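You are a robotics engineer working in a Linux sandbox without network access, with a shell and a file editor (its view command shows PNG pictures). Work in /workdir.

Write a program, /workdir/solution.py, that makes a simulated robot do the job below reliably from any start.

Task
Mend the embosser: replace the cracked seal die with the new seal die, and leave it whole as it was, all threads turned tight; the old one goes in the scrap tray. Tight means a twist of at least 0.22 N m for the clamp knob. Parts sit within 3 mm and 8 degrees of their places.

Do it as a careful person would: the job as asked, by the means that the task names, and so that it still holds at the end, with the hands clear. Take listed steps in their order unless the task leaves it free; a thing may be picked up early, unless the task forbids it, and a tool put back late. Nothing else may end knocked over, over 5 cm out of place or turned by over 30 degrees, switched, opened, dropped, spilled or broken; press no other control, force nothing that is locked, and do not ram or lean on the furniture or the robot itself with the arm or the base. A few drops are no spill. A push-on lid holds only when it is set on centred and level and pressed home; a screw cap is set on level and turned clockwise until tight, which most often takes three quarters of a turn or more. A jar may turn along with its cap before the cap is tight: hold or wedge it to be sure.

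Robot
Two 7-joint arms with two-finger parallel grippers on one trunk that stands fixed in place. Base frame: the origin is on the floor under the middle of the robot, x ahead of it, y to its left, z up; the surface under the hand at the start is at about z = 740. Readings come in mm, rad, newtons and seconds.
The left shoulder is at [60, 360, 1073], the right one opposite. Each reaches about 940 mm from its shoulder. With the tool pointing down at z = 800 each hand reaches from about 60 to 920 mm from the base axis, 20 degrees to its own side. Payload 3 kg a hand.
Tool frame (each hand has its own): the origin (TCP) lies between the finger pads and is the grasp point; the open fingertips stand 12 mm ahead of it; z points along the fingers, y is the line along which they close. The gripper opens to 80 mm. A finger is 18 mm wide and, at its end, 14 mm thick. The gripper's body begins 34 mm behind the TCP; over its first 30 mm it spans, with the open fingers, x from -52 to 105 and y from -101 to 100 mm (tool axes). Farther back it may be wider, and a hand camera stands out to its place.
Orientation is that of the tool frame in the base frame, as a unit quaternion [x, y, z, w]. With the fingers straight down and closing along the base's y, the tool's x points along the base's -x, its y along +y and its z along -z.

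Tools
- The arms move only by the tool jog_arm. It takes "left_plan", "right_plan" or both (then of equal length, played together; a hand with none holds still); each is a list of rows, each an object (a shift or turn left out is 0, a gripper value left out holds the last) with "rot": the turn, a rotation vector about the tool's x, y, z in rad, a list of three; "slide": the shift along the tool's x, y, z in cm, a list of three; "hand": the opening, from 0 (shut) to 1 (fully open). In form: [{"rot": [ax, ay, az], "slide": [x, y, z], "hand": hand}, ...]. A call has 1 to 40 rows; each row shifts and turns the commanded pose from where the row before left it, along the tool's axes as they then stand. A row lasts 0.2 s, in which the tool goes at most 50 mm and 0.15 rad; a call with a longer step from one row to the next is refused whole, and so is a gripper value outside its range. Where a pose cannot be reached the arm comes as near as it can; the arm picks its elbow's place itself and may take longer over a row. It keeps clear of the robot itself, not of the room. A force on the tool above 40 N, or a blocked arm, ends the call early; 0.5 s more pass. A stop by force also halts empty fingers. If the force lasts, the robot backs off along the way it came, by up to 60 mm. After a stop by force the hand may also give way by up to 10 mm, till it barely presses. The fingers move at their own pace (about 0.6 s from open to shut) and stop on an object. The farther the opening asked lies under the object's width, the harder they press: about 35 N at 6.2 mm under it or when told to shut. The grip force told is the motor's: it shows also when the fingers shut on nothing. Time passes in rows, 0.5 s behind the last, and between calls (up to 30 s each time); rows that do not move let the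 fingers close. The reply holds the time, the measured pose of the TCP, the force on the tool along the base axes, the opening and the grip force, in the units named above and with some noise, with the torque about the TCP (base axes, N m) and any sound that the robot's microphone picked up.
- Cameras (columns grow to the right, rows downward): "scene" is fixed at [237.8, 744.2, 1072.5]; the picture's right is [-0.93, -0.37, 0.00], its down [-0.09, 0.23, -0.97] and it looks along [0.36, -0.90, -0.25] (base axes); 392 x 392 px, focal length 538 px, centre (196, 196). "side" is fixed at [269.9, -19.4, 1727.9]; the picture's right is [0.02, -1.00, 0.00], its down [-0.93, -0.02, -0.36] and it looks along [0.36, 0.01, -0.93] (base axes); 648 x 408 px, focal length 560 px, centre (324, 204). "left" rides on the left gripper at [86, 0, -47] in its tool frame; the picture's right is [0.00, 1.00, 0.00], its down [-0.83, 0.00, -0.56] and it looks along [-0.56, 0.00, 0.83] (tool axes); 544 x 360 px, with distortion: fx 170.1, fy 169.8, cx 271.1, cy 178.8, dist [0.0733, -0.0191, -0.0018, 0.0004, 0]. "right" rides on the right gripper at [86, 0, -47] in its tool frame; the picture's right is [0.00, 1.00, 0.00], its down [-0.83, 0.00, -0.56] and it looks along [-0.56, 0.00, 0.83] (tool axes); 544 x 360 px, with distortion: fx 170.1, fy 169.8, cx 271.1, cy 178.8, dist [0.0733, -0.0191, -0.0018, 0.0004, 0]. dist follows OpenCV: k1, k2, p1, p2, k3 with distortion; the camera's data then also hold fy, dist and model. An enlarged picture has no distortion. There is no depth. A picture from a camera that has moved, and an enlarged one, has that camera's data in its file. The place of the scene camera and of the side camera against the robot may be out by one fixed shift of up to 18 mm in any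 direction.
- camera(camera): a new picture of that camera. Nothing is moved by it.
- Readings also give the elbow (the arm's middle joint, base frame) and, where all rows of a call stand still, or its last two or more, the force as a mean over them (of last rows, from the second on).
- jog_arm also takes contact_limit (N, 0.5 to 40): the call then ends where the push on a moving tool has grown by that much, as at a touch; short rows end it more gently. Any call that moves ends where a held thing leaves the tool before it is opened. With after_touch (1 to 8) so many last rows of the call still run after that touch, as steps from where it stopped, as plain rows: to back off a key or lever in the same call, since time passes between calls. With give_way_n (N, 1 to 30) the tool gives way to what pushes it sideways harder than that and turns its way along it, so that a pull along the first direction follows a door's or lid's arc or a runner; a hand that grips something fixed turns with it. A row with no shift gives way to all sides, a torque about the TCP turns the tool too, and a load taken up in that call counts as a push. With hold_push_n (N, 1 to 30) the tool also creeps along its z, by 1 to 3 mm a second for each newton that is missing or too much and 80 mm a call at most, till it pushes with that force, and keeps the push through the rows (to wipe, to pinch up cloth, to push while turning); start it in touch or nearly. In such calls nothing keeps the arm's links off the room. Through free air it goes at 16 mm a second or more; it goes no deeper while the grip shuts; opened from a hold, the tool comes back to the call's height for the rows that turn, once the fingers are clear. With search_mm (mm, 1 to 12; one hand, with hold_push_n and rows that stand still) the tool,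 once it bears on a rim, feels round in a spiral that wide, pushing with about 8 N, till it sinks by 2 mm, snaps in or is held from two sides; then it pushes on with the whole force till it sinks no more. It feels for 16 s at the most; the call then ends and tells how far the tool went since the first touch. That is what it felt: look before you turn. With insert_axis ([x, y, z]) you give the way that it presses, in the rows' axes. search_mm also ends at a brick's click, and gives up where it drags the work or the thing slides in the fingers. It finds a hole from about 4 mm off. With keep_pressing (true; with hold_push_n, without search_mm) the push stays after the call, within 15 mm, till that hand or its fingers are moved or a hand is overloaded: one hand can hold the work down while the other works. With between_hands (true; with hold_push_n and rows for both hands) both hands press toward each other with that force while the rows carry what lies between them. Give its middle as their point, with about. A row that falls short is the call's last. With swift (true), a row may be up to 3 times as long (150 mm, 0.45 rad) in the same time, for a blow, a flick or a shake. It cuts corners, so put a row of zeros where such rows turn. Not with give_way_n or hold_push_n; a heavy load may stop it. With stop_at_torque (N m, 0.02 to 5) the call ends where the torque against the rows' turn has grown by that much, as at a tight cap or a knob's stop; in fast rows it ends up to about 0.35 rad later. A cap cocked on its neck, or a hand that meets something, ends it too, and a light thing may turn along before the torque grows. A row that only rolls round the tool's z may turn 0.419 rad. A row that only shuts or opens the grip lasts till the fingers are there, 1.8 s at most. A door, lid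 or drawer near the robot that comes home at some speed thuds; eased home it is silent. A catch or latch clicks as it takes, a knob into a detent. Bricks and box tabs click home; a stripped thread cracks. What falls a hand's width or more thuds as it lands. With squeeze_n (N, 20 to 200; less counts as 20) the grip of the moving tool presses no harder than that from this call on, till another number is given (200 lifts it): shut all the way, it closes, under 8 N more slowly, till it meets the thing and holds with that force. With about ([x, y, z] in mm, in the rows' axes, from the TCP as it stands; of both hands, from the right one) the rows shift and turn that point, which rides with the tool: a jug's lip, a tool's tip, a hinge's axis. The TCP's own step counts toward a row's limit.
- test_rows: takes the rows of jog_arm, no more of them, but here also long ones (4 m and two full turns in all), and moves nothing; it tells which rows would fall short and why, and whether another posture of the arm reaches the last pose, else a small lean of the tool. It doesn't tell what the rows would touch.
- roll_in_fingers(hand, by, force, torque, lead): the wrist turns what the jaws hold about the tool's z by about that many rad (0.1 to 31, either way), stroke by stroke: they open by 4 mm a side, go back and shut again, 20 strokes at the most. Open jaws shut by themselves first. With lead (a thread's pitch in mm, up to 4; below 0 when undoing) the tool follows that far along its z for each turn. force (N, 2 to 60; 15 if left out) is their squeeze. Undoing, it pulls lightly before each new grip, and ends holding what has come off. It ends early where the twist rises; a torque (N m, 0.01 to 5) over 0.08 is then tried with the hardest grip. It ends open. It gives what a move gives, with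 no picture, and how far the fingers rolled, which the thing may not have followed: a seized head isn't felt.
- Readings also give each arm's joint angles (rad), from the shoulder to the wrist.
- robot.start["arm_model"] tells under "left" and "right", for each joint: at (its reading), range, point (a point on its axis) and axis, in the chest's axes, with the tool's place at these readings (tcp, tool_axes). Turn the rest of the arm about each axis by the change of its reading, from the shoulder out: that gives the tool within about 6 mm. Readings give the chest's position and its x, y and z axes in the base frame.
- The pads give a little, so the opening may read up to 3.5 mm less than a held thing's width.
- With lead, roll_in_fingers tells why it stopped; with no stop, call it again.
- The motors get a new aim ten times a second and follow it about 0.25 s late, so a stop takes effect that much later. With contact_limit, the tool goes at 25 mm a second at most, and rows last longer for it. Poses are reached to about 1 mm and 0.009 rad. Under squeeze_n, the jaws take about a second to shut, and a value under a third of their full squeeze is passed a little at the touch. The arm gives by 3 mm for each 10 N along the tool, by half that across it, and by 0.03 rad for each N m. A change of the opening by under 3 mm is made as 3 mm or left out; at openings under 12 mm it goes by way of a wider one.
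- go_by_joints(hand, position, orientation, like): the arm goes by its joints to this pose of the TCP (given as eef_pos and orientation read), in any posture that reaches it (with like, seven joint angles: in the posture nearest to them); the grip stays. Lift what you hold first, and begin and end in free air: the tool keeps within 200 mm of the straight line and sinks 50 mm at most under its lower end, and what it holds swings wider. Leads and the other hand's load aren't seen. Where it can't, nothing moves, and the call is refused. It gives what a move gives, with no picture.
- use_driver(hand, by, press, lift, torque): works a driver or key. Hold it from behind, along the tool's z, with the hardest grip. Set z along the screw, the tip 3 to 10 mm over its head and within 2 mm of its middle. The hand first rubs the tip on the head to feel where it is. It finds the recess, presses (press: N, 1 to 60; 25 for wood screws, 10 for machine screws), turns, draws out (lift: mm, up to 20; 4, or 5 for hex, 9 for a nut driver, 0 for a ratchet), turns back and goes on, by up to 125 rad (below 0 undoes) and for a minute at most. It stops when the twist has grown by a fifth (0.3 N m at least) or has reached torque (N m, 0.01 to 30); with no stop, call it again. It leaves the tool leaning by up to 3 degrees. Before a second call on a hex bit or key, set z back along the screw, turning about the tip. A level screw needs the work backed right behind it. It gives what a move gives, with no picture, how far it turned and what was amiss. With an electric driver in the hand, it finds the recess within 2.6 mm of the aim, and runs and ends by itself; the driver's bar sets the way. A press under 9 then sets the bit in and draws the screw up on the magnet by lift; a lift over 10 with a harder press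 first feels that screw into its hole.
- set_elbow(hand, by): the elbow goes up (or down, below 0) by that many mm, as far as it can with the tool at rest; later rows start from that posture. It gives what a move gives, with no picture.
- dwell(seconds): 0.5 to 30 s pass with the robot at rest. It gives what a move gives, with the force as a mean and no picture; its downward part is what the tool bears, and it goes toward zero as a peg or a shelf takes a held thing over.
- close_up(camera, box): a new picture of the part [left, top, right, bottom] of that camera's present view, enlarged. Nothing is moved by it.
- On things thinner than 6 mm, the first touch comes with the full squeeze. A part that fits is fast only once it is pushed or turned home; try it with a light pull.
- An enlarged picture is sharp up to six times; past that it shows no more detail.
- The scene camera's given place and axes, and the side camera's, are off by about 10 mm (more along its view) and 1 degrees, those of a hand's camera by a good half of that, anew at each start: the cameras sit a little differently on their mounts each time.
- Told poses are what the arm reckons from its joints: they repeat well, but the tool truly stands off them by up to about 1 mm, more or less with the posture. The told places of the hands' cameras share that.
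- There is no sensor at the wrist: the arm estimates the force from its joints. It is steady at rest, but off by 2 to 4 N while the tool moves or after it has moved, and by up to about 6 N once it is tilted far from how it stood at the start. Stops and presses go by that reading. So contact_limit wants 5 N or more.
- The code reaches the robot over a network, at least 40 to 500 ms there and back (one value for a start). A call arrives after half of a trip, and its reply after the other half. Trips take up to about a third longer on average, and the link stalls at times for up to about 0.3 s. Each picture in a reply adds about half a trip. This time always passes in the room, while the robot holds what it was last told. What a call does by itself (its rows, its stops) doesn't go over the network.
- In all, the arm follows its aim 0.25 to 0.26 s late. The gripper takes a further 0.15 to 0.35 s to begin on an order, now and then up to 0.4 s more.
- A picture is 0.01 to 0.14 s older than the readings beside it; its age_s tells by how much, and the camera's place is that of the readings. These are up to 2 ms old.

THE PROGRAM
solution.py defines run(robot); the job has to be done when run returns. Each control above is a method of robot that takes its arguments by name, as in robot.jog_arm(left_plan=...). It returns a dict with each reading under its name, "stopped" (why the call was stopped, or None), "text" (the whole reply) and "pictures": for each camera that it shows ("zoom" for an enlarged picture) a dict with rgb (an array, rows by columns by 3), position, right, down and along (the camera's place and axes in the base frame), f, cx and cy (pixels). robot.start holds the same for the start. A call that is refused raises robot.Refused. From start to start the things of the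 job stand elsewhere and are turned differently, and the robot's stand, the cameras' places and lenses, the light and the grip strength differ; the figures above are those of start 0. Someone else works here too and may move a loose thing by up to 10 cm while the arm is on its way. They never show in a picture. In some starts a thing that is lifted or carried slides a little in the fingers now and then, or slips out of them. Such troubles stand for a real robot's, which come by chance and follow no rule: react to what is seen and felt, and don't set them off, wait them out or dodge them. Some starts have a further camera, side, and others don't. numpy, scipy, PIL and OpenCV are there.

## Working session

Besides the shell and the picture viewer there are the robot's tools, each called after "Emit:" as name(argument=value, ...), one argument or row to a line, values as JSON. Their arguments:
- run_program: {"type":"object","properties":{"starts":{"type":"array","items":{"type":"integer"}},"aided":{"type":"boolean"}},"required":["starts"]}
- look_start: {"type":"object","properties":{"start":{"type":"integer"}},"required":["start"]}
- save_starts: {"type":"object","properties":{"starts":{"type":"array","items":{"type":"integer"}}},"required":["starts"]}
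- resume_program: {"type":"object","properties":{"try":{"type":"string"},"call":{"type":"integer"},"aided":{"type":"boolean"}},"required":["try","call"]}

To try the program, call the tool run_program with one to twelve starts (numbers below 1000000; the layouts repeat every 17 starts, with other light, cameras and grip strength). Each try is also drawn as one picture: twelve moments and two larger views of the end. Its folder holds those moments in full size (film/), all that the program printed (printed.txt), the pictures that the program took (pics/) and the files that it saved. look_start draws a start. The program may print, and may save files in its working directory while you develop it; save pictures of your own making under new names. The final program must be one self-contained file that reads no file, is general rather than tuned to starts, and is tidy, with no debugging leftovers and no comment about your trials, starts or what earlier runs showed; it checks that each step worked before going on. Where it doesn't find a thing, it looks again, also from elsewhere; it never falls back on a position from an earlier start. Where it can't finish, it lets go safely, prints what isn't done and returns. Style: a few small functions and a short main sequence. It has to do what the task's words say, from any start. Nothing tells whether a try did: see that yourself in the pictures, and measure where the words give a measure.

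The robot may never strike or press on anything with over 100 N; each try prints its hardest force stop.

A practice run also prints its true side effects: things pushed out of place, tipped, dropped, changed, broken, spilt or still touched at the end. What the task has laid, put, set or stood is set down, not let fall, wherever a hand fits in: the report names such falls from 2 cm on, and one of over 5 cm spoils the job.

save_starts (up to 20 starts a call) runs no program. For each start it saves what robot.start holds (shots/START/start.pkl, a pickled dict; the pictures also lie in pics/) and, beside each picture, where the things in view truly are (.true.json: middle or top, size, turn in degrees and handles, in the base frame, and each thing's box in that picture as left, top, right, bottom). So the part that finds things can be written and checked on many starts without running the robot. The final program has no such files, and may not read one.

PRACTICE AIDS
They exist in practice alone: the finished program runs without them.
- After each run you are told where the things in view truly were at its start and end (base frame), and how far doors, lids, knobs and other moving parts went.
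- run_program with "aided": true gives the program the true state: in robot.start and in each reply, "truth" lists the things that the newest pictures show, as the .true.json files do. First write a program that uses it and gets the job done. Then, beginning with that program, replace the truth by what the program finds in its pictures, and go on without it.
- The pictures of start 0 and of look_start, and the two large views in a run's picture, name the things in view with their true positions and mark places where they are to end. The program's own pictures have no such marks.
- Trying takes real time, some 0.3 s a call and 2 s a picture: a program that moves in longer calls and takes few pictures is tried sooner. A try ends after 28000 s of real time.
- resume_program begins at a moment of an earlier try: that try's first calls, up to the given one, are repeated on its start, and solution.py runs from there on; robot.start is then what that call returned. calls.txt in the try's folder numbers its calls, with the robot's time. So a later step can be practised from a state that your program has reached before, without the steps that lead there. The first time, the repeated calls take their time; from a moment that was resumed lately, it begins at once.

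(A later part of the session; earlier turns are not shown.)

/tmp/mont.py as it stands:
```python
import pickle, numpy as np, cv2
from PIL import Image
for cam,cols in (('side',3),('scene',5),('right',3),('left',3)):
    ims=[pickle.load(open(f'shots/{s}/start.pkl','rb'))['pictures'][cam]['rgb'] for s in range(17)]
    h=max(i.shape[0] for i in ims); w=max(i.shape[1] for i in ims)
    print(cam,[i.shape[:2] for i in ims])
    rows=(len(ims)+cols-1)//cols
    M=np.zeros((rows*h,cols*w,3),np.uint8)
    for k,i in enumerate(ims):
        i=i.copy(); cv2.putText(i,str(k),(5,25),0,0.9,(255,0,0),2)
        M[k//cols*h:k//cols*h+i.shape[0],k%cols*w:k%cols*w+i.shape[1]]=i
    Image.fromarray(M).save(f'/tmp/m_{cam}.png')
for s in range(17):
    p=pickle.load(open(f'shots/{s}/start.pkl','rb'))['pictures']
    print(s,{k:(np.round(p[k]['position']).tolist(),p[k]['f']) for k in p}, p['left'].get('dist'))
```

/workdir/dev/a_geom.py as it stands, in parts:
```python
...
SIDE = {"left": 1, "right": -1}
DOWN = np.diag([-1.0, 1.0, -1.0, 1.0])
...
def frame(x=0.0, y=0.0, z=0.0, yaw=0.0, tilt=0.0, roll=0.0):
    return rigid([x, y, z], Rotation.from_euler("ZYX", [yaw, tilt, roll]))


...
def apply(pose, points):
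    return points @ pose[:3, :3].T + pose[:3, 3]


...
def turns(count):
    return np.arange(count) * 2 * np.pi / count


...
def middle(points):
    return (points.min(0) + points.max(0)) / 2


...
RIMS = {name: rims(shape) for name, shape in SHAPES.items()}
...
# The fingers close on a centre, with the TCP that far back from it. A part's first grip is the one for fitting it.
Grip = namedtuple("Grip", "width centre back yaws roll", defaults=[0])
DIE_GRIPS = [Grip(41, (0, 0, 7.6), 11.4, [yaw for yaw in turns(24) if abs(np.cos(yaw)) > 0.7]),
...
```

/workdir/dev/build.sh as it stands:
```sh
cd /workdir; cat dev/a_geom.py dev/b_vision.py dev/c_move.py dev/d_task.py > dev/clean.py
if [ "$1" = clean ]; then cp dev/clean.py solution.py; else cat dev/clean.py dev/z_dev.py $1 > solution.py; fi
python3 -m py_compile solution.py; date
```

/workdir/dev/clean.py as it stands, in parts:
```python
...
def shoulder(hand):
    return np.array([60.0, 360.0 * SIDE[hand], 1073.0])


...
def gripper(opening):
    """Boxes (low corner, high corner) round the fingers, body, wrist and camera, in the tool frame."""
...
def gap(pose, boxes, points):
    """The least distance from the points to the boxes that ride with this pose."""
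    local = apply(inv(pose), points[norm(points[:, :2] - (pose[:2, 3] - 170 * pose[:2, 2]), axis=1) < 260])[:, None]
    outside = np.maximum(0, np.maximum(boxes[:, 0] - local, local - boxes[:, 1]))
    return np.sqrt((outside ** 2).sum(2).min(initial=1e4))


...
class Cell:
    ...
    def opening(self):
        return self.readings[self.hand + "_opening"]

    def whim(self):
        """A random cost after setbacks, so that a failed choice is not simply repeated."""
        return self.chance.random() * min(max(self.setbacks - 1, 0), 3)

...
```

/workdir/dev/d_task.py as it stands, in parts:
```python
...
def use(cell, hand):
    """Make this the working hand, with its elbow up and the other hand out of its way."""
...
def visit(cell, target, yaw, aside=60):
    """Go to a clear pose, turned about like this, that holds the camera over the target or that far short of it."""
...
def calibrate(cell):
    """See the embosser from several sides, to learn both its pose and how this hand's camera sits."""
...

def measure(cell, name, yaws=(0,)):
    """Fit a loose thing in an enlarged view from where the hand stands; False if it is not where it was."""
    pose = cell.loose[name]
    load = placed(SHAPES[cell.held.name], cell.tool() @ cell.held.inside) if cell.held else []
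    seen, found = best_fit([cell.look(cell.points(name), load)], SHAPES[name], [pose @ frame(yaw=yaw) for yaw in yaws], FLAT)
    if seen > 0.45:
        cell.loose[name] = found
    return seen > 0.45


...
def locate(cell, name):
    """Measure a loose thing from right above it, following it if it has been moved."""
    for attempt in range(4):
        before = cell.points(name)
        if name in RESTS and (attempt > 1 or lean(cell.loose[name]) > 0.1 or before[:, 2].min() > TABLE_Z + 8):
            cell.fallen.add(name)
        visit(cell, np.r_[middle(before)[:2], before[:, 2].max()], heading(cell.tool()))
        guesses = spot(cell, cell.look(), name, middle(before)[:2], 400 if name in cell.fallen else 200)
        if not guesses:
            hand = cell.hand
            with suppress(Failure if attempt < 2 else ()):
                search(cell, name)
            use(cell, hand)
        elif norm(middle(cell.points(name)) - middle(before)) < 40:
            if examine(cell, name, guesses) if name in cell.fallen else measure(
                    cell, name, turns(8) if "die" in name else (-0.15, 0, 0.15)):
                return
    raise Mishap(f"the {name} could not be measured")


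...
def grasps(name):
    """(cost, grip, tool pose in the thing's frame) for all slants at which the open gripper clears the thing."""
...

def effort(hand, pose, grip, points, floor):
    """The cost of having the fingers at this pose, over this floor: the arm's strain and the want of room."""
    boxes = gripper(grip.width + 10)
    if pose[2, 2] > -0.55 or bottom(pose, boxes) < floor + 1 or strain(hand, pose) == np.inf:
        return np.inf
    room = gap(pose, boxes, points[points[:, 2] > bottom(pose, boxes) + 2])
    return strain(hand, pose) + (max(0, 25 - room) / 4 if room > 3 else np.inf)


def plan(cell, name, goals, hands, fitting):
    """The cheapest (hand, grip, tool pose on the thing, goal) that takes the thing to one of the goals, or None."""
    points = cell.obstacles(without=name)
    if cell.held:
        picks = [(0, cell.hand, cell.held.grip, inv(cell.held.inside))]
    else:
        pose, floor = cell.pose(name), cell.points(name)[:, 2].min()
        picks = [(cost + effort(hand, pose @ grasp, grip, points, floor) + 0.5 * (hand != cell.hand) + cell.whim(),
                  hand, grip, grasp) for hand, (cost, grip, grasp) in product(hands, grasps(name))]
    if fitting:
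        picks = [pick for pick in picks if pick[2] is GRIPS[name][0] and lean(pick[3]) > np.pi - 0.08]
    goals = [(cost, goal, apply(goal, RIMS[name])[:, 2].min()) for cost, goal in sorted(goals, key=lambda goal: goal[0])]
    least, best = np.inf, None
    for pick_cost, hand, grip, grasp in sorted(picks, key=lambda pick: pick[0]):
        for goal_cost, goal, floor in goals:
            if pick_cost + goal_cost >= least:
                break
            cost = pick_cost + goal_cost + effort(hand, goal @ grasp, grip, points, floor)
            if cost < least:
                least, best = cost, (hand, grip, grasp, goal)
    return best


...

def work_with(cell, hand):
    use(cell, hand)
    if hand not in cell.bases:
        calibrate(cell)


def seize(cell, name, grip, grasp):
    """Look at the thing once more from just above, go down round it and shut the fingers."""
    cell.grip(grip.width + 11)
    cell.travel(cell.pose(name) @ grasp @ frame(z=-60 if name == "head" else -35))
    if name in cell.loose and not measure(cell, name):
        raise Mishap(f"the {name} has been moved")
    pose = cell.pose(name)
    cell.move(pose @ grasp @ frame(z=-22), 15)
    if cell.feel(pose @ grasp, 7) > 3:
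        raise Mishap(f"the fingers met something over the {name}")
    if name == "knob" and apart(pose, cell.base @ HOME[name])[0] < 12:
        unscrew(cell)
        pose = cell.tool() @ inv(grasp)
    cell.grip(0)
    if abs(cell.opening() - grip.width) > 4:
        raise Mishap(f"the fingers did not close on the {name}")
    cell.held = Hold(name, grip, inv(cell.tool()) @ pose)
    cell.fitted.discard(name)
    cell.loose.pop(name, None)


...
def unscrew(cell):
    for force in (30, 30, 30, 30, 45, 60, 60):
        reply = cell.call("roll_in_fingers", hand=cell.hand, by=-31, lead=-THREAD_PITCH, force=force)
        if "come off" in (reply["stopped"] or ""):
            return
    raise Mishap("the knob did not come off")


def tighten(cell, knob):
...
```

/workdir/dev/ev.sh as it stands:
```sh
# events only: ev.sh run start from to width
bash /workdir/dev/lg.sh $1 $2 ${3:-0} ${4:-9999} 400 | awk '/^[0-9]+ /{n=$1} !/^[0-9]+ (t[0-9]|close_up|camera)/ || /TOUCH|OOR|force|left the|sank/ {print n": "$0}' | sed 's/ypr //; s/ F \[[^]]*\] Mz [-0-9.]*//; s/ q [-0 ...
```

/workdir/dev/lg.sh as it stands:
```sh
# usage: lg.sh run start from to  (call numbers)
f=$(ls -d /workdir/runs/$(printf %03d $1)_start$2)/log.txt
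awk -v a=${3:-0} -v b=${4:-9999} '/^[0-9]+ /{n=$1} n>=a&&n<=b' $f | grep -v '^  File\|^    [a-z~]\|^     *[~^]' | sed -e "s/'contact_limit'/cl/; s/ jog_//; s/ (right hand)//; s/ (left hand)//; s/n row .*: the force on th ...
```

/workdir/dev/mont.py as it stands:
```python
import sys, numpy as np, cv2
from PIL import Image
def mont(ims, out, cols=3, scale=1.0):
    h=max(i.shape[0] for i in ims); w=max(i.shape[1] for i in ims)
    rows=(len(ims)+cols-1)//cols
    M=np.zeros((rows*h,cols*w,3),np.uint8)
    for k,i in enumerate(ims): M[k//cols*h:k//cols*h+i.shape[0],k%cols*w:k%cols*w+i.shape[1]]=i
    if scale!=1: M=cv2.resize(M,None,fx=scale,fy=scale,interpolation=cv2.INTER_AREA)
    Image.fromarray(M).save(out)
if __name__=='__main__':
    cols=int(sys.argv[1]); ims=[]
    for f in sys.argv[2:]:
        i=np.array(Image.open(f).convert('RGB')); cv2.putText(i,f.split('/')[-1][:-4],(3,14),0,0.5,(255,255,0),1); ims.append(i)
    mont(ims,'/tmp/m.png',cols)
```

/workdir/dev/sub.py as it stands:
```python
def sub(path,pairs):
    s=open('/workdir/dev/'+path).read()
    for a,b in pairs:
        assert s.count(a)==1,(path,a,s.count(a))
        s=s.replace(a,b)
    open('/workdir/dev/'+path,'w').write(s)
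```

View /workdir/runs/026_start8/film.png

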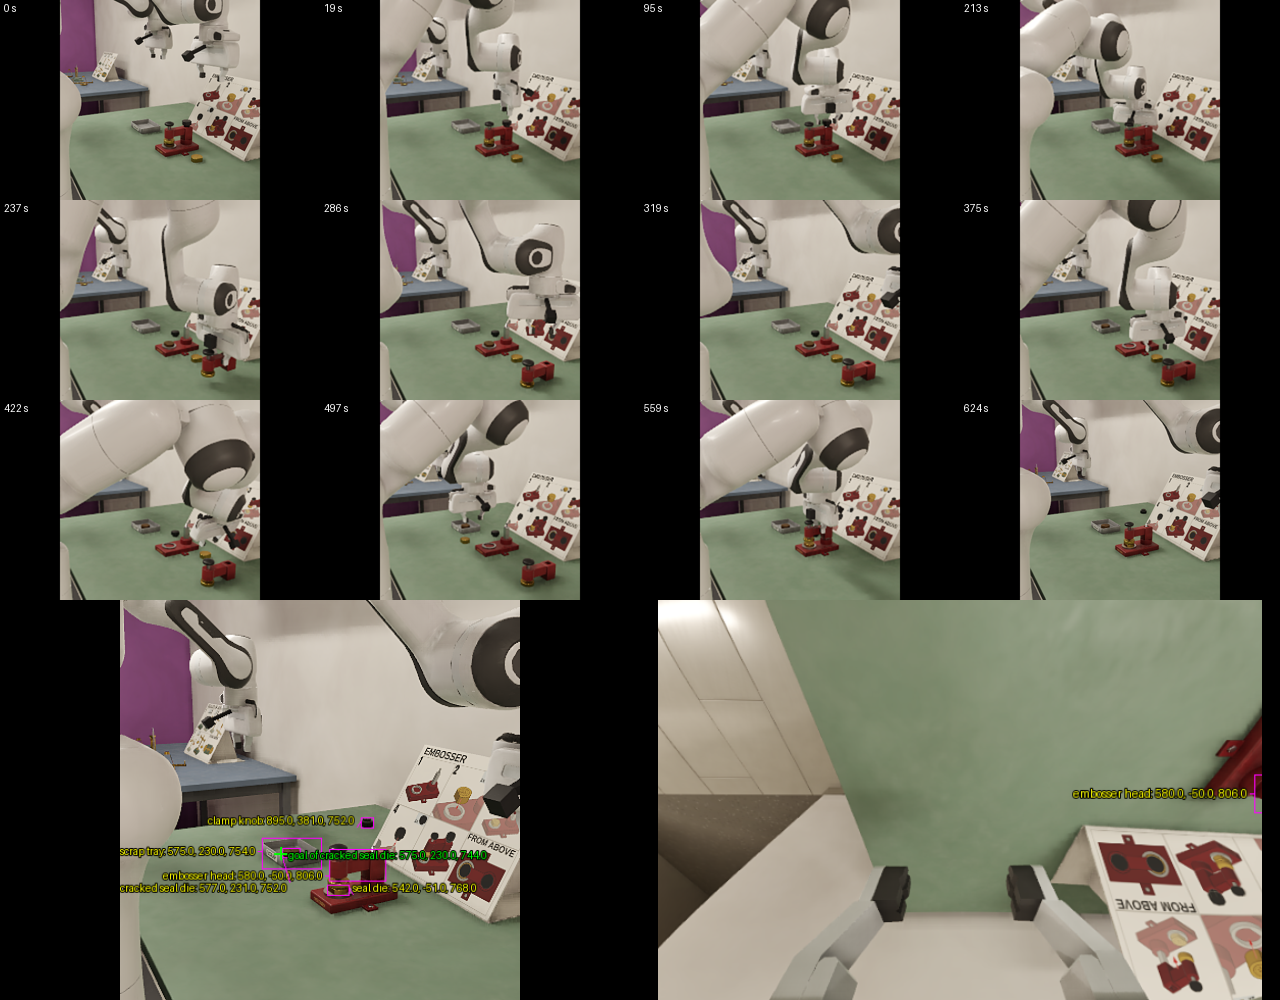

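```bash
cd /workdir && bash dev/lg.sh 26 1 34 40 260; python3 - <<'E'
import sys; sys.path.insert(0,'dev')
from sub import sub
sub('d_task.py',[
('''            cell.fallen.add(name)
        visit(cell, np.r_''','''            cell.fallen.add(name)
        awkward = {hand: abs(norm((middle(before) - shoulder(hand))[:2]) - 600) for hand in SIDE}
        if name in cell.fallen and not cell.held and awkward[cell.hand] > 190:
            work_with(cell, min(SIDE, key=awkward.get))
        visit(cell, np.r_'''),
('''def work_with(cell, hand):
    use(cell, hand)
    if hand not in cell.bases:
        calibrate(cell)


def seize''','''def seize'''),
('''def measure(cell, name, yaws''','''def work_with(cell, hand):
    use(cell, hand)
    if hand not in cell.bases:
        calibrate(cell)


def measure(cell, name, yaws'''),
('''def effort(hand''','''def pinches(name, pose):
    """Like grasps, but from straight above however the thing lies: the last resort where it is hemmed in."""
    points, found = apply(pose, RIMS[name]), []
    for yaw in turns(24):
        tool = frame(*middle(points)[:2], max(middle(points)[2], points[:, 2].min() + 13.5), yaw) @ DOWN
        width = 2 * abs(apply(inv(tool), points)[:, 1]).max()
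        if width < 60 and gap(tool, gripper(width + 10), points) > 0.5:
            found.append((100, Grip(width), inv(pose) @ tool))
    return found


def effort(hand'''),
('''        picks = [(cost + effort(hand, pose @ grasp, grip, points, floor) + 0.5 * (hand != cell.hand) + cell.whim(),
                  hand, grip, grasp) for hand, (cost, grip, grasp) in product(hands, grasps(name))]
''','''        picks = [(cost + effort(hand, pose @ grasp, grip, points, floor) + 0.5 * (hand != cell.hand) + cell.whim(),
                  hand, grip, grasp)
                 for hand, (cost, grip, grasp) in product(hands, grasps(name) + pinches(name, pose))]
'''),
('''    cell.grip(0)
    if abs''','''    cell.grip(0)
    if grip.centre is None:
        grip = Grip(max(cell.opening(), 15))
    if abs'''),
('''        if "come off" in (reply["stopped"] or ""):
            return
''','''        if "come off" in (reply["stopped"] or ""):
            return
        if cell.opening() < 25:
            break
''')])
sub('a_geom.py',[('defaults=[0])','defaults=[None, 0, (), 0])')])
E
bash dev/build.sh dev/y_drop.py; grep -n "TEST DROP knob emb" -B3 runs/026_start{4,6,8}/log.txt | cut -c1-120; sed -n 1,3p runs/026_start6/calls.txt
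```

```text
34 t228 r 1 [693.2 -26.6 943.8] yaw -48 F [0.9 1.2 -0.3] Mz -0.01 op 46.0 0.0 q 0.5 0.6 -0.1 1.3 
35 t235 r 30 [719.6 -48.5 891.1] yaw -172 F [-0.6 0.7 0.1] Mz 0.07 op 46.0 0.0 q 0.0 0.9 0.6 -2.6 
36 close_up right < measure g
 measure True [0.76] knob at [720. -50.4 837. ] ypr [-1.714e+02 -1.000e-01 1.700e+00] ERR [ 0. -0.4 0. ] 0.1 0.1s
37 t236 r 1 [719.7 -49.7 877.8] yaw -172 F [0.0 0.9 -1.5] Mz 0.12 op 46.0 0.1 q 0.0 0.9 0.6 -2.6 
38 t238 r 8 {cl: 7} [719.8 -50.0 856.2] yaw -172 F [0.1 1.9 -0.2] Mz 0.16 op 46.0 0.0 q 0.0 0.9 0.6 -2.6 
39 roll t263 r {'by': -31 'lead': -1.25 'force': 30} [704.4 -72.3 855.7] yaw -122 F [-1.4 0.1 -0.6] Mz 0.08 op 0.0 25.7 q -0.1 0.9 0.7 -3.4 on the tool passed its limit at 56 N (the readings are from after the stop) ['fingers rolled: -3.176' 'strokes: 3']
40 roll t265 r {'by': -31 'lead': -1.25 'force': 30} [704.4 -72.3 855.7] yaw -122 F [-0.4 0.8 -0.8] Mz 0.08 op 0.0 25.6 q -0.1 0.9 0.7 -3.4 the jaws are shut and hold nothing ['fingers rolled: 0.0' 'strokes: 0']
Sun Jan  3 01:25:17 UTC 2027
runs/026_start4/log.txt-458-333 jog_ t720 r 1  [668.7, -149.5, 876.8] yaw 134 F [0.0, -2.2, -2.0] Mz 0.05 op 34.7 41.0 q
runs/026_start4/log.txt-459-334 jog_ t720 r 2  [669.6, -148.4, 883.0] yaw 134 F [-2.1, 0.5, -1.7] Mz -0.19 op 34.7 40.6 
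runs/026_start4/log.txt-460-335 jog_ t722 r 1  [669.6, -148.6, 882.9] yaw 134 F [-2.2, -0.2, -1.1] Mz -0.2 op 48.7 0.0 q
runs/026_start4/log.txt:461:!!!!! TEST DROP knob embosser t 1.00 [ 669. -147.  864.] lean 9
--
runs/026_start6/log.txt-332-236 jog_ t627 r 1  [753.2, -44.9, 877.9] yaw 55 F [-1.0, 1.5, 0.5] Mz 0.11 op 34.6 43.6 q 0.
runs/026_start6/log.txt-333-237 jog_ t628 r 1  [753.3, -44.4, 881.7] yaw 55 F [-0.4, 0.5, -0.4] Mz 0.03 op 34.6 43.6 q 0
runs/026_start6/log.txt-334-238 jog_ t630 r 1  [753.3, -44.2, 882.6] yaw 55 F [-1.2, 1.8, 0.8] Mz 0.03 op 48.5 0.0 q 0.5
runs/026_start6/log.txt:335:!!!!! TEST DROP knob embosser t 0.93 [755. -45. 863.] lean 3
--
runs/026_start8/log.txt-333-235 jog_ t593 r 9  [625.1, -22.5, 894.2] yaw -26 F [-0.1, 1.0, -0.8] Mz 0.01 op 34.8 27.2 q 
runs/026_start8/log.txt-334-236 jog_ t594 r 3  [626.1, -23.2, 898.8] yaw -25 F [-1.2, 1.1, 0.4] Mz -0.02 op 34.8 26.8 q 
runs/026_start8/log.txt-335-237 jog_ t595 r 1  [626.0, -23.3, 898.6] yaw -25 F [-1.2, 0.9, 0.7] Mz 0.03 op 48.8 0.0 q 1.
runs/026_start8/log.txt:336:!!!!! TEST DROP knob embosser t 0.80 [632. -24. 881.] lean 17
1 0.2 s camera
2 1.1 s camera
3 4.0 s jog_arm
```

Emit:
run_program(
  starts=[4,6,8,1,10,12],
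  aided=true,
)

```text
start 4: the program ran to its end; ended at 997 s after 381 calls; force stops 0; side effects: none; picture: runs/027_start4/film.png
truly, at the start (base frame, mm): seal die middle [690.0, -242.0, 748.0], turned 44.0 degrees; embosser head middle [630.0, -150.0, 806.0], turned -90.0 degrees; clamp knob middle [670.0, -150.0, 842.0], turned -90.0 degrees; cracked seal die middle [592.0, -150.0, 768.0], turned -90.0 degrees; scrap tray top [625.0, 130.0, 744.0], turned -90.0 degrees; scrap tray middle [625.0, 130.0, 754.0], turned -90.0 degrees; embosser plunger middle [590.0, -150.0, 815.0], slid to -0.0 (shut 0.0, open 4.0)
truly, at the end (base frame, mm): seal die middle [593.0, -151.0, 768.0], turned -91.0 degrees; embosser head middle [630.0, -150.0, 806.0], turned -90.0 degrees; clamp knob middle [670.0, -150.0, 842.0], turned 78.0 degrees; cracked seal die middle [627.0, 129.0, 752.0], turned -90.0 degrees; scrap tray top [624.0, 132.0, 744.0], turned -91.0 degrees; embosser plunger middle [590.0, -150.0, 815.0], slid to -0.0 (shut 0.0, open 4.0); scrap tray middle [624.0, 132.0, 754.0], turned -91.0 degrees
truly, parts that move: embosser plunger slides from 0 (shut) to 4 (open) mm: -0 at the start, -0 to -0 on the way, -0 at the end
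Trying again: test drop of the head on the way to the table
Trying again: test drop of the old die on the way to the tray
Trying again: the head has been moved
Trying again: test drop of the knob on the way to the embosser
The embosser is mended.

start 6: the program ran to its end; ended at 1017 s after 350 calls; force stops 0; side effects: none; picture: runs/027_start6/film.png
truly, at the start (base frame, mm): seal die middle [713.0, -168.0, 748.0], turned -12.0 degrees; embosser head middle [730.0, -50.0, 806.0], turned -90.0 degrees; clamp knob middle [770.0, -50.0, 842.0], turned -90.0 degrees; cracked seal die middle [692.0, -50.0, 768.0], turned -90.0 degrees; scrap tray top [725.0, 230.0, 744.0], turned -90.0 degrees; embosser plunger middle [690.0, -50.0, 815.0], slid to -0.0 (shut 0.0, open 4.0); scrap tray middle [725.0, 230.0, 754.0], turned -90.0 degrees
truly, at the end (base frame, mm): seal die middle [693.0, -50.0, 768.0], turned -91.0 degrees; embosser head middle [730.0, -50.0, 806.0], turned -90.0 degrees; clamp knob middle [770.0, -50.0, 842.0], turned -38.0 degrees; cracked seal die middle [722.0, 228.0, 752.0], turned 120.0 degrees; scrap tray top [725.0, 230.0, 744.0], turned -90.0 degrees; scrap tray middle [725.0, 230.0, 754.0], turned -90.0 degrees
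truly, parts that move: embosser plunger slides from 0 (shut) to 4 (open) mm: -0 at the start, -0 to -0 on the way, -0 at the end
Trying again: test drop of the new die on the way to the embosser
Trying again: test drop of the head on the way to the embosser
Trying again: test drop of the knob on the way to the embosser
Trying again: the arm stopped short of its goal
Trying again: the arm stopped short of its goal
Trying again: the arm stopped short of its goal
Trying again: the arm stopped short of its goal
Trying again: the arm stopped short of its goal
Trying again: the arm stopped short of its goal
The embosser is mended.

start 8: the program ran to its end; ended at 1709 s after 626 calls; force stops 1, the hardest at 40 N; side effects: none; picture: runs/027_start8/film.png
truly, at the start (base frame, mm): seal die middle [588.0, -165.0, 748.0], turned -10.0 degrees; embosser head middle [580.0, -50.0, 806.0], turned -90.0 degrees; clamp knob middle [620.0, -50.0, 842.0], turned -90.0 degrees; cracked seal die middle [542.0, -50.0, 768.0], turned -90.0 degrees; scrap tray top [575.0, 230.0, 744.0], turned -90.0 degrees; embosser plunger middle [540.0, -50.0, 815.0], slid to -0.0 (shut 0.0, open 4.0); scrap tray middle [575.0, 230.0, 754.0], turned -90.0 degrees; leaflet middle [840.0, -51.0, 873.0], turned -94.0 degrees
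truly, at the end (base frame, mm): seal die middle [542.0, -51.0, 768.0], turned -90.0 degrees; embosser head middle [580.0, -50.0, 806.0], turned -90.0 degrees; clamp knob middle [256.0, 94.0, 758.0], turned 13.0 degrees; cracked seal die middle [577.0, 231.0, 752.0], turned -60.0 degrees; scrap tray top [575.0, 230.0, 744.0], turned -90.0 degrees; scrap tray middle [575.0, 230.0, 754.0], turned -90.0 degrees
truly, parts that move: embosser plunger slides from 0 (shut) to 4 (open) mm: -0 at the start, -0 to -0 on the way, -0 at the end
Trying again: test drop of the head on the way to the table
Trying again: the head has been moved
Trying again: test drop of the new die on the way to the embosser
Trying again: test drop of the knob on the way to the embosser
Trying again: the knob could not be measured
Trying again: the knob could not be measured
Trying again: the knob could not be measured
Trying again: the knob could not be measured
Trying again: the knob could not be measured
Trying again: the knob could not be measured
Trying again: the knob could not be measured
Trying again: the knob could not be measured
Trying again: the knob could not be measured
Trying again: the arm met something on its way
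Trying again: the knob could not be measured
Stopped: the knob could not be brought to the embosser. Not done: knob to the embosser

start 1: the program ran to its end; ended at 894 s after 308 calls; force stops 0; side effects: none; picture: runs/027_start1/film.png
truly, at the start (base frame, mm): seal die middle [793.0, -17.0, 748.0], turned 139.0 degrees; embosser head middle [680.0, -50.0, 806.0], turned -90.0 degrees; clamp knob middle [720.0, -50.0, 842.0], turned -90.0 degrees; cracked seal die middle [642.0, -50.0, 768.0], turned -90.0 degrees; scrap tray top [675.0, 230.0, 744.0], turned -90.0 degrees; embosser plunger middle [640.0, -50.0, 815.0], slid to -0.0 (shut 0.0, open 4.0); scrap tray middle [675.0, 230.0, 754.0], turned -90.0 degrees
truly, at the end (base frame, mm): seal die middle [643.0, -50.0, 768.0], turned -94.0 degrees; embosser head middle [680.0, -50.0, 806.0], turned -90.0 degrees; clamp knob middle [720.0, -50.0, 842.0], turned -76.0 degrees; cracked seal die middle [709.0, 188.0, 752.0], turned 27.0 degrees; scrap tray top [682.0, 225.0, 744.0], turned -86.0 degrees; scrap tray middle [682.0, 225.0, 754.0], turned -86.0 degrees
truly, parts that move: embosser plunger slides from 0 (shut) to 4 (open) mm: -0 at the start, -0 to -0 on the way, -0 at the end
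Trying again: test drop of the knob on the way to the table
Trying again: the knob did not come off
Trying again: test drop of the old die on the way to the tray
Trying again: the old die cannot be reached
Trying again: the old die cannot be reached
Trying again: the old die cannot be reached
Trying again: the head has been moved
Trying again: test drop of the knob on the way to the embosser
The embosser is mended.

start 10: the program ran to its end; ended at 1572 s after 606 calls; force stops 0; side effects: none; picture: runs/027_start10/film.png
truly, at the start (base frame, mm): seal die middle [600.0, -131.0, 748.0], turned 179.0 degrees; embosser head middle [730.0, -150.0, 806.0], turned -90.0 degrees; clamp knob middle [770.0, -150.0, 842.0], turned -90.0 degrees; cracked seal die middle [692.0, -150.0, 768.0], turned -90.0 degrees; scrap tray top [725.0, 130.0, 744.0], turned -90.0 degrees; embosser plunger middle [690.0, -150.0, 815.0], slid to -0.0 (shut 0.0, open 4.0); scrap tray middle [725.0, 130.0, 754.0], turned -90.0 degrees
truly, at the end (base frame, mm): seal die middle [692.0, -150.0, 768.0], turned -90.0 degrees; embosser head middle [730.0, -150.0, 806.0], turned -90.0 degrees; clamp knob middle [770.0, -150.0, 842.0], turned -124.0 degrees; cracked seal die middle [727.0, 127.0, 752.0], turned -121.0 degrees; scrap tray top [725.0, 130.0, 744.0], turned -90.0 degrees; embosser plunger middle [690.0, -150.0, 815.0], slid to -0.0 (shut 0.0, open 4.0)
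truly, parts that move: embosser plunger slides from 0 (shut) to 4 (open) mm: -0 at the start, -0 to -0 on the way, -0 at the end
Trying again: test drop of the knob on the way to the table
Trying again: test drop of the head on the way to the table
Trying again: the head could not be measured
Trying again: the head could not be measured
Trying again: the head could not be measured
Trying again: test drop of the head on the way to the embosser
Trying again: the head could not be measured
Trying again: the head could not be measured
Trying again: the head could not be measured
Trying again: the head has been moved
The embosser is mended.

start 12: the program ran to its end; ended at 806 s after 265 calls; force stops 0; side effects: none; picture: runs/027_start12/film.png
truly, at the start (base frame, mm): seal die middle [440.0, -73.0, 748.0], turned -60.0 degrees; embosser head middle [580.0, -150.0, 806.0], turned -90.0 degrees; clamp knob middle [620.0, -150.0, 842.0], turned -90.0 degrees; cracked seal die middle [542.0, -150.0, 768.0], turned -90.0 degrees; scrap tray top [575.0, 130.0, 744.0], turned -90.0 degrees; embosser plunger middle [540.0, -150.0, 815.0], slid to -0.0 (shut 0.0, open 4.0); scrap tray middle [575.0, 130.0, 754.0], turned -90.0 degrees; leaflet middle [889.0, -42.0, 873.0], turned -69.0 degrees
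truly, at the end (base frame, mm): seal die middle [542.0, -150.0, 768.0], turned -91.0 degrees; embosser head middle [580.0, -150.0, 806.0], turned -90.0 degrees; clamp knob middle [620.0, -150.0, 842.0], turned 12.0 degrees; cracked seal die middle [572.0, 130.0, 752.0], turned 90.0 degrees; scrap tray top [575.0, 130.0, 744.0], turned -90.0 degrees; embosser plunger middle [540.0, -150.0, 815.0], slid to -0.0 (shut 0.0, open 4.0); scrap tray middle [575.0, 130.0, 754.0], turned -90.0 degrees
truly, parts that move: embosser plunger slides from 0 (shut) to 4 (open) mm: -0 at the start, -0 to -0 on the way, -0 at the end
Trying again: test drop of the knob on the way to the table
Trying again: test drop of the old die on the way to the tray
Trying again: test drop of the head on the way to the embosser
The embosser is mended.
```

```bash
cd /workdir && for s in 4 8 1 10; do echo "== $s"; bash dev/ev.sh 27 $s 0 9999 200 | grep -v 'FIT\|engraving' | grep -B4 'has been moved' | cut -c1-185; done; echo == 10;  bash dev/ev.sh 27 10 0 9999 200 | grep -v 'FIT\|engraving\|route' | awk '/TEST DROP head tab/{p=1} p' | cut -c1-190 | head -22
```

```text
== 4
251:  spot head 7 [0.88] head at [ 559.8 -342.7 740. ] [-90. 0. 0.] ERR [-0.2 -0.7 0. ] -0.0 0.6s
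252:  measure True [0.93 0.93 0.93] head at [ 559.8 -342.1 740. ] [-89.3 -0. -0. ] ERR [-0.2 -0.1 0. ] 0.7 0.1s
252:  route head embosser -> embosser right grip w28 grasp yaw 180 lean 0 goal [ 629. -150. 780.] yaw 0 lean 0 0.0s
255:  measure False [0.07] head at [ 559.8 -342.1 740. ] [-89.3 -0. -0. ] ERR [ 19.8 -55.1 0. ] 4.7 0.1s
255: >>> Trying again: the head has been moved
== 8
51:  examine True [0.91 0.9 0.9 0.9 0.46 0.44 0.42 0.29 'of 21'] head at [ 562.6 -314.6 740.1] [-1.5 0.1 0.1] ERR [-0.4 0.4 0.1] -0.5 2.5s
51:  route head table -> table right grip w28 grasp yaw 180 lean 0 goal [ 561. -310. 740.] yaw -0 lean 0 0.1s
51:  route head table -> table right grip w28 grasp yaw 180 lean 0 goal [ 561. -310. 740.] yaw -0 lean 0 0.1s
54:  measure False [0.01] head at [ 562.6 -314.6 740.1] [-1.5 0.1 0.1] ERR [ 29.6 -55.6 0.1] -51.5 0.1s
54: >>> Trying again: the head has been moved
== 1
176:  spot head 7 [0.87] head at [501.5 109.3 740. ] [0. 0. 0.] ERR [ 0.5 -0.7 0. ] 0.0 0.6s
177:  measure True [0.9 0.89 0.9] head at [501.2 109.4 740. ] [ 0.4 0. -0. ] ERR [ 0.2 -0.6 -0. ] 0.4 0.1s
177:  route head embosser -> embosser right grip w28 grasp yaw 180 lean 0 goal [680. -50. 780.] yaw 0 lean 0 0.0s
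180:  measure False [0.03] head at [501.2 109.4 740. ] [ 0.4 0. -0. ] ERR [30.2 56.4 -0. ] 49.4 0.1s
180: >>> Trying again: the head has been moved
== 10
519:  spot head 7 [0.89] head at [ 501.1 -129.6 740. ] [0. 0. 0.] ERR [0.1 0.4 0. ] 0.0 0.6s
520:  measure True [0.95 0.95 0.95] head at [ 500.7 -129.5 740. ] [-0. 0. -0.] ERR [-0.3 0.5 -0. ] -0.0 0.1s
520:  route head embosser -> embosser right grip w28 grasp yaw 180 lean 0 goal [ 730. -150. 780.] yaw -0 lean 0 0.0s
523:  measure False [0.09] head at [ 500.7 -129.5 740. ] [-0. 0. -0.] ERR [45.7 26.5 -0. ] 8.0 0.1s
523: >>> Trying again: the head has been moved
== 10
126: !!!!! TEST DROP head table t 0.00 [ 734. -149. 891.] lean 6
127: >>> Trying again: test drop of the head on the way to the table
130:  spot head 21 [0.83] head at [ 512.8 -198.3 759.7] [150. 0. 90.] MID [ 531.5 -178.1 759.8] lean 90 TRUE [526.0 -173.0 760.0] yaw -106.0 tilt 93 (n130) 8.5s
132:  spot head 21 [0.85] head at [ 513. -196. 759.7] [150. 0. 90.] MID [ 531.7 -175.7 759.8] lean 90 TRUE [526.0 -173.0 760.0] yaw -106.0 tilt 93 (n132) 3.2s
138:  examine False [0.75 0.75 0.74 0.74 0.32 0.27 0.26 0.26 'of 21'] head at [ 513. -196. 759.7] [150. 0. 90.] MID [ 531.7 -175.7 759.8] lean 90 TRUE [526.0 -173.0 760.0] yaw -106.0 tilt 93
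140:  spot head 21 [0.82] head at [ 516.3 -193.7 759.7] [150. 0. 90.] MID [ 535. -173.4 759.8] lean 90 TRUE [526.0 -173.0 760.0] yaw -106.0 tilt 93 (n140) 9.5s
146:  examine False [0.75 0.74 0.74 0.31 0.25 0.25 0.23 0.2 'of 21'] head at [ 516.3 -193.7 759.7] [150. 0. 90.] MID [ 535. -173.4 759.8] lean 90 TRUE [526.0 -173.0 760.0] yaw -106.0 tilt 93
148:  spot head 21 [0.87] head at [ 513.1 -196.8 759.7] [150. 0. 90.] MID [ 531.8 -176.5 759.8] lean 90 TRUE [526.0 -173.0 760.0] yaw -106.0 tilt 93 (n148) 3.4s
154:  examine False [0.72 0.72 0.72 0.48 0.33 0.29 0.28 0.27 'of 21'] head at [ 513.1 -196.8 759.7] [150. 0. 90.] MID [ 531.8 -176.5 759.8] lean 90 TRUE [526.0 -173.0 760.0] yaw -106.0 tilt 
154: >>> Trying again: the head could not be measured
158:  spot head 0 [0.69] 8.7s
161:  spot head 21 [0.87] head at [ 513.3 -195.8 759.7] [150. 0. 90.] MID [ 531.9 -175.5 759.8] lean 90 TRUE [526.0 -173.0 760.0] yaw -106.0 tilt 93 (n161) 5.9s
163:  spot head 0 [0.69] 9.4s
166:  spot head 21 [0.87] head at [ 513.7 -196.5 759.7] [150. 0. 90.] MID [ 532.3 -176.2 759.8] lean 90 TRUE [526.0 -173.0 760.0] yaw -106.0 tilt 93 (n166) 5.1s
168:  spot head 0 [0.69] 7.6s
171:  spot head 21 [0.87] head at [ 513.4 -194.6 759.7] [150. 0. 90.] MID [ 532.1 -174.3 759.8] lean 90 TRUE [526.0 -173.0 760.0] yaw -106.0 tilt 93 (n171) 5.5s
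173:  spot head 0 [0.69] 7.7s
176:  spot head 21 [0.87] head at [ 512.9 -195. 759.7] [150. 0. 90.] MID [ 531.5 -174.7 759.8] lean 90 TRUE [526.0 -173.0 760.0] yaw -106.0 tilt 93 (n176) 5.8s
176: >>> Trying again: the head could not be measured
179:  spot head 21 [0.83] head at [ 513.1 -196.1 759.7] [150. 0. 90.] MID [ 531.8 -175.8 759.8] lean 90 TRUE [526.0 -173.0 760.0] yaw -106.0 tilt 93 (n179) 5.1s
185:  examine True [0.78 0.78 0.78 0.78 0.32 0.28 0.27 0.23 'of 21'] head at [ 513.9 -195.6 760.3] [151.9 0.6 92.8] MID [ 531.4 -174.5 760. ] lean 93 TRUE [526.0 -173.0 760.0] yaw -106.0 til
188:  measure True [0.85] head at [ 513.5 -195.5 760.3] [152. 0.6 92.8] MID [ 530.8 -174.4 760. ] lean 93 TRUE [526.0 -173.0 760.0] yaw -106.0 tilt 93 (n188) 0.1s
```

```bash
cd /workdir && echo == 6;  bash dev/ev.sh 27 6 0 9999 260 | grep -v 'FIT\|engraving' | awk '/TEST DROP knob emb/{p=1} p' | cut -c1-200 | head -24; echo == 8;  bash dev/ev.sh 27 8 0 9999 200 | grep -v 'FIT\|engraving' | awk '/TEST DROP knob emb/{p=1} p' | cut -c1-130 | head -16; bash dev/lg.sh 27 8 0 9999 220 | grep -B6 'met something'
```

```text
== 6
206: !!!!! TEST DROP knob embosser t 0.93 [753. -45. 862.] lean 3
207: >>> Trying again: test drop of the knob on the way to the embosser
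210:  spot knob 35 [0.97] knob at [728.8 -46.4 855.8] [180. 0. 180.] MID [728.8 -46.4 843.9] lean 180 TRUE [729.0 -47.0 846.0] yaw -49.0 tilt 51 (n210) 2.9s
216:  examine True [0.76 0.76 0.76 0.76 0.76 0.76 0.76 0.54 'of 35'] knob at [730.5 -55.7 837.7] [97.2 49.2 -2.2] MID [728.3 -45. 847.3] lean 49 TRUE [729.0 -47.0 846.0] yaw -49.0 tilt 51 (n216) 2.8s
216:  route knob embosser -> table right grip w36 grasp yaw 77 lean 49 goal [490. 110. 748.] yaw -0 lean 42 0.7s
216:  route knob embosser -> table right grip w36 grasp yaw 77 lean 49 goal [490. 110. 748.] yaw -0 lean 42 0.5s
219:  measure True [0.55] knob at [730.8 -56. 837.7] [95.3 49.2 -2.2] MID [729. -45.3 847.3] lean 49 TRUE [729.0 -47.0 846.0] yaw -49.0 tilt 51 (n219) 0.1s
223:  route knob embosser -> table right grip w37 grasp yaw 77 lean 49 goal [490. 110. 748.] yaw -0 lean 42 0.1s
227:  load [0.97 0.97 0.98] EXPECT knob at [490.9 110.2 767.8] [-0.1 42.4 0.3] MID [500.7 110.1 778.1] lean 42 TRUE [498.0 110.0 777.0] yaw -150.0 tilt 44 (n227) 
233:  spot knob 35 [0.92] knob at [488.2 105.4 757.3] [-165. -90. 0.] MID [500.3 109.5 757.3] lean 90 TRUE [501.0 110.0 756.0] yaw -149.0 tilt 51 (n233) 1.3s
239:  examine True [0.95 0.95 0.94 0.94 0.94 0.94 0.94 0.94 'of 35'] knob at [492.1 110.2 748.1] [-1.6 49.8 0.5] MID [502.8 109.8 757.6] lean 50 TRUE [501.0 110.0 756.0] yaw -149.0 tilt 51 (n239) 3.0s
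239:  route knob embosser -> embosser right grip w35 grasp yaw -0 lean 0 goal [770. -50. 837.] yaw -0 lean 0 0.1s
239:  route knob embosser -> embosser right grip w35 grasp yaw -0 lean 0 goal [770. -50. 837.] yaw -0 lean 0 0.0s
241: 241 t634 r 34 [531.3 113.0 822.6] yaw 55 op 47.5 0.1 ['right OOR: row 26 (row 26: the arm is stretched; short by 2.0 mm and 0.105 rad)']
242: 242 set_ t635 r {'by': 300} [531.3 113.0 822.6] yaw 55 op 47.5 0.1 ['right OOR: row 1']
243: 243 t636 r 9 [530.0 112.0 822.7] yaw 53 op 47.5 0.1 ['right OOR: row 1 (row 1: the arm is stretched; short by 2.0 mm and 0.087 rad)']
244: 244 set_ t637 r {'by': 300} [530.2 111.8 822.4] yaw 54 op 47.5 0.1 ['right OOR: row 1']
244: >>> Trying again: the arm stopped short of its goal
248:  spot knob 35 [0.88] knob at [493. 103.9 749.6] [30. 57.3 0. ] MID [503.4 110.8 758.2] lean 57 TRUE [501.0 110.0 756.0] yaw -149.0 tilt 51 (n248) 2.3s
254:  examine True [0.91 0.91 0.91 0.91 0.91 0.91 0.91 0.91 'of 35'] knob at [491.6 110.7 748.5] [177.9 -52.1 -1.1] MID [502.4 109.9 757.8] lean 52 TRUE [501.0 110.0 756.0] yaw -149.0 tilt 51 (n254) 2
254:  route knob embosser -> embosser right grip w35 grasp yaw 180 lean 0 goal [770. -50. 837.] yaw -0 lean 0 0.1s
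254:  route knob embosser -> embosser right grip w35 grasp yaw 180 lean 0 goal [770. -50. 837.] yaw -0 lean 0 0.0s
256: 256 t664 r 30 [533.9 109.0 824.7] yaw 53 op 47.5 0.0 ['right OOR: row 22 (row 22: the arm is stretched; short by 2.0 mm and 0.105 rad)']
257: 257 set_ t666 r {'by': 300} [534.0 109.1 825.0] yaw 53 op 47.5 0.1 ['right OOR: row 1']
== 8
259: !!!!! TEST DROP knob embosser t 0.80 [632. -21. 882.] lean 18
260: >>> Trying again: test drop of the knob on the way to the embosser
263:  spot knob 0 [0.63] 5.7s
266:  spot knob 0 [0.56] 3.7s
268:  spot knob 0 [0.63] 4.2s
270:  spot knob 35 [0.78] knob at [515.4 -93.8 771.6] [60. 57.3 0. ] MID [522.2 -83.5 780.2] lean 57 TRUE [256.0 94.0 758.0] yaw 1
272:  spot knob 0 [0.7] 4.9s
275:  spot knob 0 [0.56] 3.6s
277:  spot knob 0 [0.63] 4.6s
279:  spot knob 35 [0.79] knob at [508.7 -88.5 779.3] [-150. -90. 0.] MID [520.2 -80.5 779.3] lean 90 TRUE [256.0 94.0 758.0] yaw 
281:  spot knob 0 [0.69] 5.3s
284:  spot knob 0 [0.57] 4.3s
286:  spot knob 0 [0.63] 4.9s
288:  spot knob 35 [0.77] knob at [522. -98.9 771.6] [75. 57.3 -0. ] MID [525.5 -87.7 780.2] lean 57 TRUE [256.0 94.0 758.0] yaw 1
290:  spot knob 0 [0.69] 7.3s
293:  spot knob 0 [0.56] 4.4s
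>>> Trying again: the knob could not be measured
585 t1594 r 1 [639.6 -250.2 1029.8] yaw 68 F [-1.9 -0.6 -1.7] Mz 0.25 op 48.8 0.1 q 0.9 0.3 -0.8 -1.1 
586 t1597 r 6 [534.2 -61.0 937.7] yaw 69 F [-0.6 -0.4 -1.4] Mz 0.17 op 48.8 0.1 q 1.1 0.3 -0.6 -0.8 
587 camera right < locate pick
 spot knob 35 [0.71] knob at [ 855.5 -152.4 757.3] ypr [ 75. -90. 0.] MID [ 851.4 -164.5 757.3] lean 90 TRUE [256.0 94.0 758.0] yaw 13.0 tilt 90 (n587) 4.1s
588 t1604 r 8 [757.9 -137.0 885.4] yaw 94 F [-1.4 -0.2 -0.2] Mz -0.04 op 48.8 0.0 q 0.6 0.8 -0.4 -1.5 on the tool passed its limit at 40 N (the readings are from after the stop) 
>>> Trying again: the arm met something on its way
```

```bash
cd /workdir && bash dev/lg.sh 27 4 249 256 150 | grep '^[0-9]* '; bash dev/lg.sh 27 1 174 181 150 | grep '^[0-9]* '; bash dev/lg.sh 27 8 50 55 150 | grep '^[0-9]* '; grep -l "has been moved" runs/*/log.txt | tr '\n' ' '; grep -h "has been moved" runs/*/log.txt | sort | uniq -c; python3 dev/ld.py 27_10 158 163 161 519 523 526
```

```text
249 close_up right < seated g
 seated True [0.71 0.71] new die at [ 590.3 -150.4 760.2] ypr [ 0.2 -1.1 0.1] ERR [-0.2 0.6 0.2] 1.2 off [0.98 0.02]
 route head embosser -> embosser right grip w28 grasp yaw 180 lean 0 goal [ 629. -150. 780.] yaw 0 lean 0 0.0s
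250 t617 r 6 [586.1 -339.4 921.0] yaw 1 F [0.5 0.9 0.4] Mz -0.01 op 52.1 0.1 q 0.5 0.2 -0.4 -0.1 
251 camera right < locate pick
 spot head 7 [0.88] head at [ 559.8 -342.7 740. ] ypr [-90. 0. 0.] ERR [-0.2 -0.7 0. ] -0.0 0.6s
252 close_up right < measure g
 measure True [0.93 0.93 0.93] head at [ 559.8 -342.1 740. ] ypr [-89.3 -0. -0. ] ERR [-0.2 -0.1 0. ] 0.7 0.1s
 route head embosser -> embosser right grip w28 grasp yaw 180 lean 0 goal [ 629. -150. 780.] yaw 0 lean 0 0.0s
253 t619 r 1 [586.1 -339.8 920.8] yaw 1 F [0.5 0.0 1.0] Mz -0.04 op 38.9 0.0 q 0.5 0.2 -0.4 -0.1 
254 t622 r 12 [559.6 -348.7 841.8] yaw 91 F [-0.2 0.9 1.4] Mz 0.05 op 38.9 0.0 q 0.2 0.3 -0.2 -1.7 
255 close_up right < measure g
 measure False [0.07] head at [ 559.8 -342.1 740. ] ypr [-89.3 -0. -0. ] ERR [ 19.8 -55.1 0. ] 4.7 0.1s
256 t623 r 1 [559.8 -348.2 842.0] yaw 91 F [-0.3 1.3 0.4] Mz 0.05 op 38.9 0.1 q 0.2 0.3 -0.2 -1.7 
174 close_up right < seated g
 seated True [0.77 0.75] new die at [640.5 -49.2 760.4] ypr [-3.2 -1. 0.1] ERR [-0. 0.6 0.4] 0.8 off [1. 0.06]
 route head embosser -> embosser right grip w28 grasp yaw 180 lean 0 goal [680. -50. 780.] yaw 0 lean 0 0.0s
175 t495 r 6 [525.7 109.2 921.5] yaw -0 F [0.7 1.1 0.1] Mz 0.02 op 52.1 0.0 q 1.0 0.5 -0.2 0.7 
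176 camera right < locate pick
 spot head 7 [0.87] head at [501.5 109.3 740. ] ypr [0. 0. 0.] ERR [ 0.5 -0.7 0. ] 0.0 0.6s
177 close_up right < measure g
 measure True [0.9 0.89 0.9] head at [501.2 109.4 740. ] ypr [ 0.4 0. -0. ] ERR [ 0.2 -0.6 -0. ] 0.4 0.1s
 route head embosser -> embosser right grip w28 grasp yaw 180 lean 0 goal [680. -50. 780.] yaw 0 lean 0 0.0s
178 t497 r 1 [525.4 109.6 921.4] yaw -0 F [-0.2 0.7 -0.6] Mz 0.03 op 38.8 0.0 q 1.0 0.5 -0.2 0.7 
179 t503 r 23 [507.7 110.1 841.2] yaw -180 F [1.3 0.1 -0.3] Mz 0.11 op 38.8 0.0 q 0.5 0.6 0.3 -2.2 
180 close_up right < measure g
 measure False [0.03] head at [501.2 109.4 740. ] ypr [ 0.4 0. -0. ] ERR [30.2 56.4 -0. ] 49.4 0.1s
181 t504 r 1 [507.7 110.3 840.3] yaw 180 F [0.2 1.1 -0.8] Mz 0.09 op 38.8 0.0 q 0.5 0.6 0.3 -2.2 
50 t263 r 16 [541.4 -283.0 920.8] yaw -69 F [-0.2 -0.8 -1.0] Mz 0.05 op 42.0 0.0 q -0.3 0.1 0.4 1.4 
51 close_up right < examine g
 examine True [0.91 0.9 0.9 0.9 0.46 0.44 0.42 0.29 'of 21'] head at [ 562.6 -314.6 740.1] ypr [-1.5 0.1 0.1] ERR [-0.4 0.4 0.1] -0.5 2.5s
 route head table -> table right grip w28 grasp yaw 180 lean 0 goal [ 561. -310. 740.] yaw -0 lean 0 0.1s
 route head table -> table right grip w28 grasp yaw 180 lean 0 goal [ 561. -310. 740.] yaw -0 lean 0 0.1s
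52 t267 r 1 [541.3 -283.1 920.8] yaw -68 F [-0.1 -0.8 -1.0] Mz 0.04 op 38.9 0.1 q -0.3 0.1 0.4 1.4 
53 t274 r 31 [569.2 -315.6 842.8] yaw 178 F [0.4 -0.1 -0.4] Mz 0.05 op 38.9 0.0 q -0.9 0.5 0.9 -2.6 
54 close_up right < measure g
 measure False [0.01] head at [ 562.6 -314.6 740.1] ypr [-1.5 0.1 0.1] ERR [ 29.6 -55.6 0.1] -51.5 0.1s
55 t275 r 1 [569.2 -315.5 842.7] yaw 178 F [0.2 0.0 -0.3] Mz 0.06 op 38.9 0.0 q -0.9 0.5 0.9 -2.6 
runs/020_start10/log.txt runs/021_start12/log.txt runs/021_start16/log.txt runs/022_start25/log.txt runs/024_start0/log.txt runs/027_start1/log.txt runs/027_start10/log.txt runs/027_start4/log.txt runs/027_start8/log.txt       5 >>> Trying again: the head has been moved
     10 >>> Trying again: the knob has been moved
      1 >>> Trying again: the new die has been movedTraceback (most recent call last):
  File "/workdir/dev/ld.py", line 37, in <module>
    i=S[int(n)]['rgb'].copy(); cv2.putText(i,n,(3,14),0,0.5,(255,255,0),1); ims.append(i)
      ~^^^^^^^^
KeyError: 526
```

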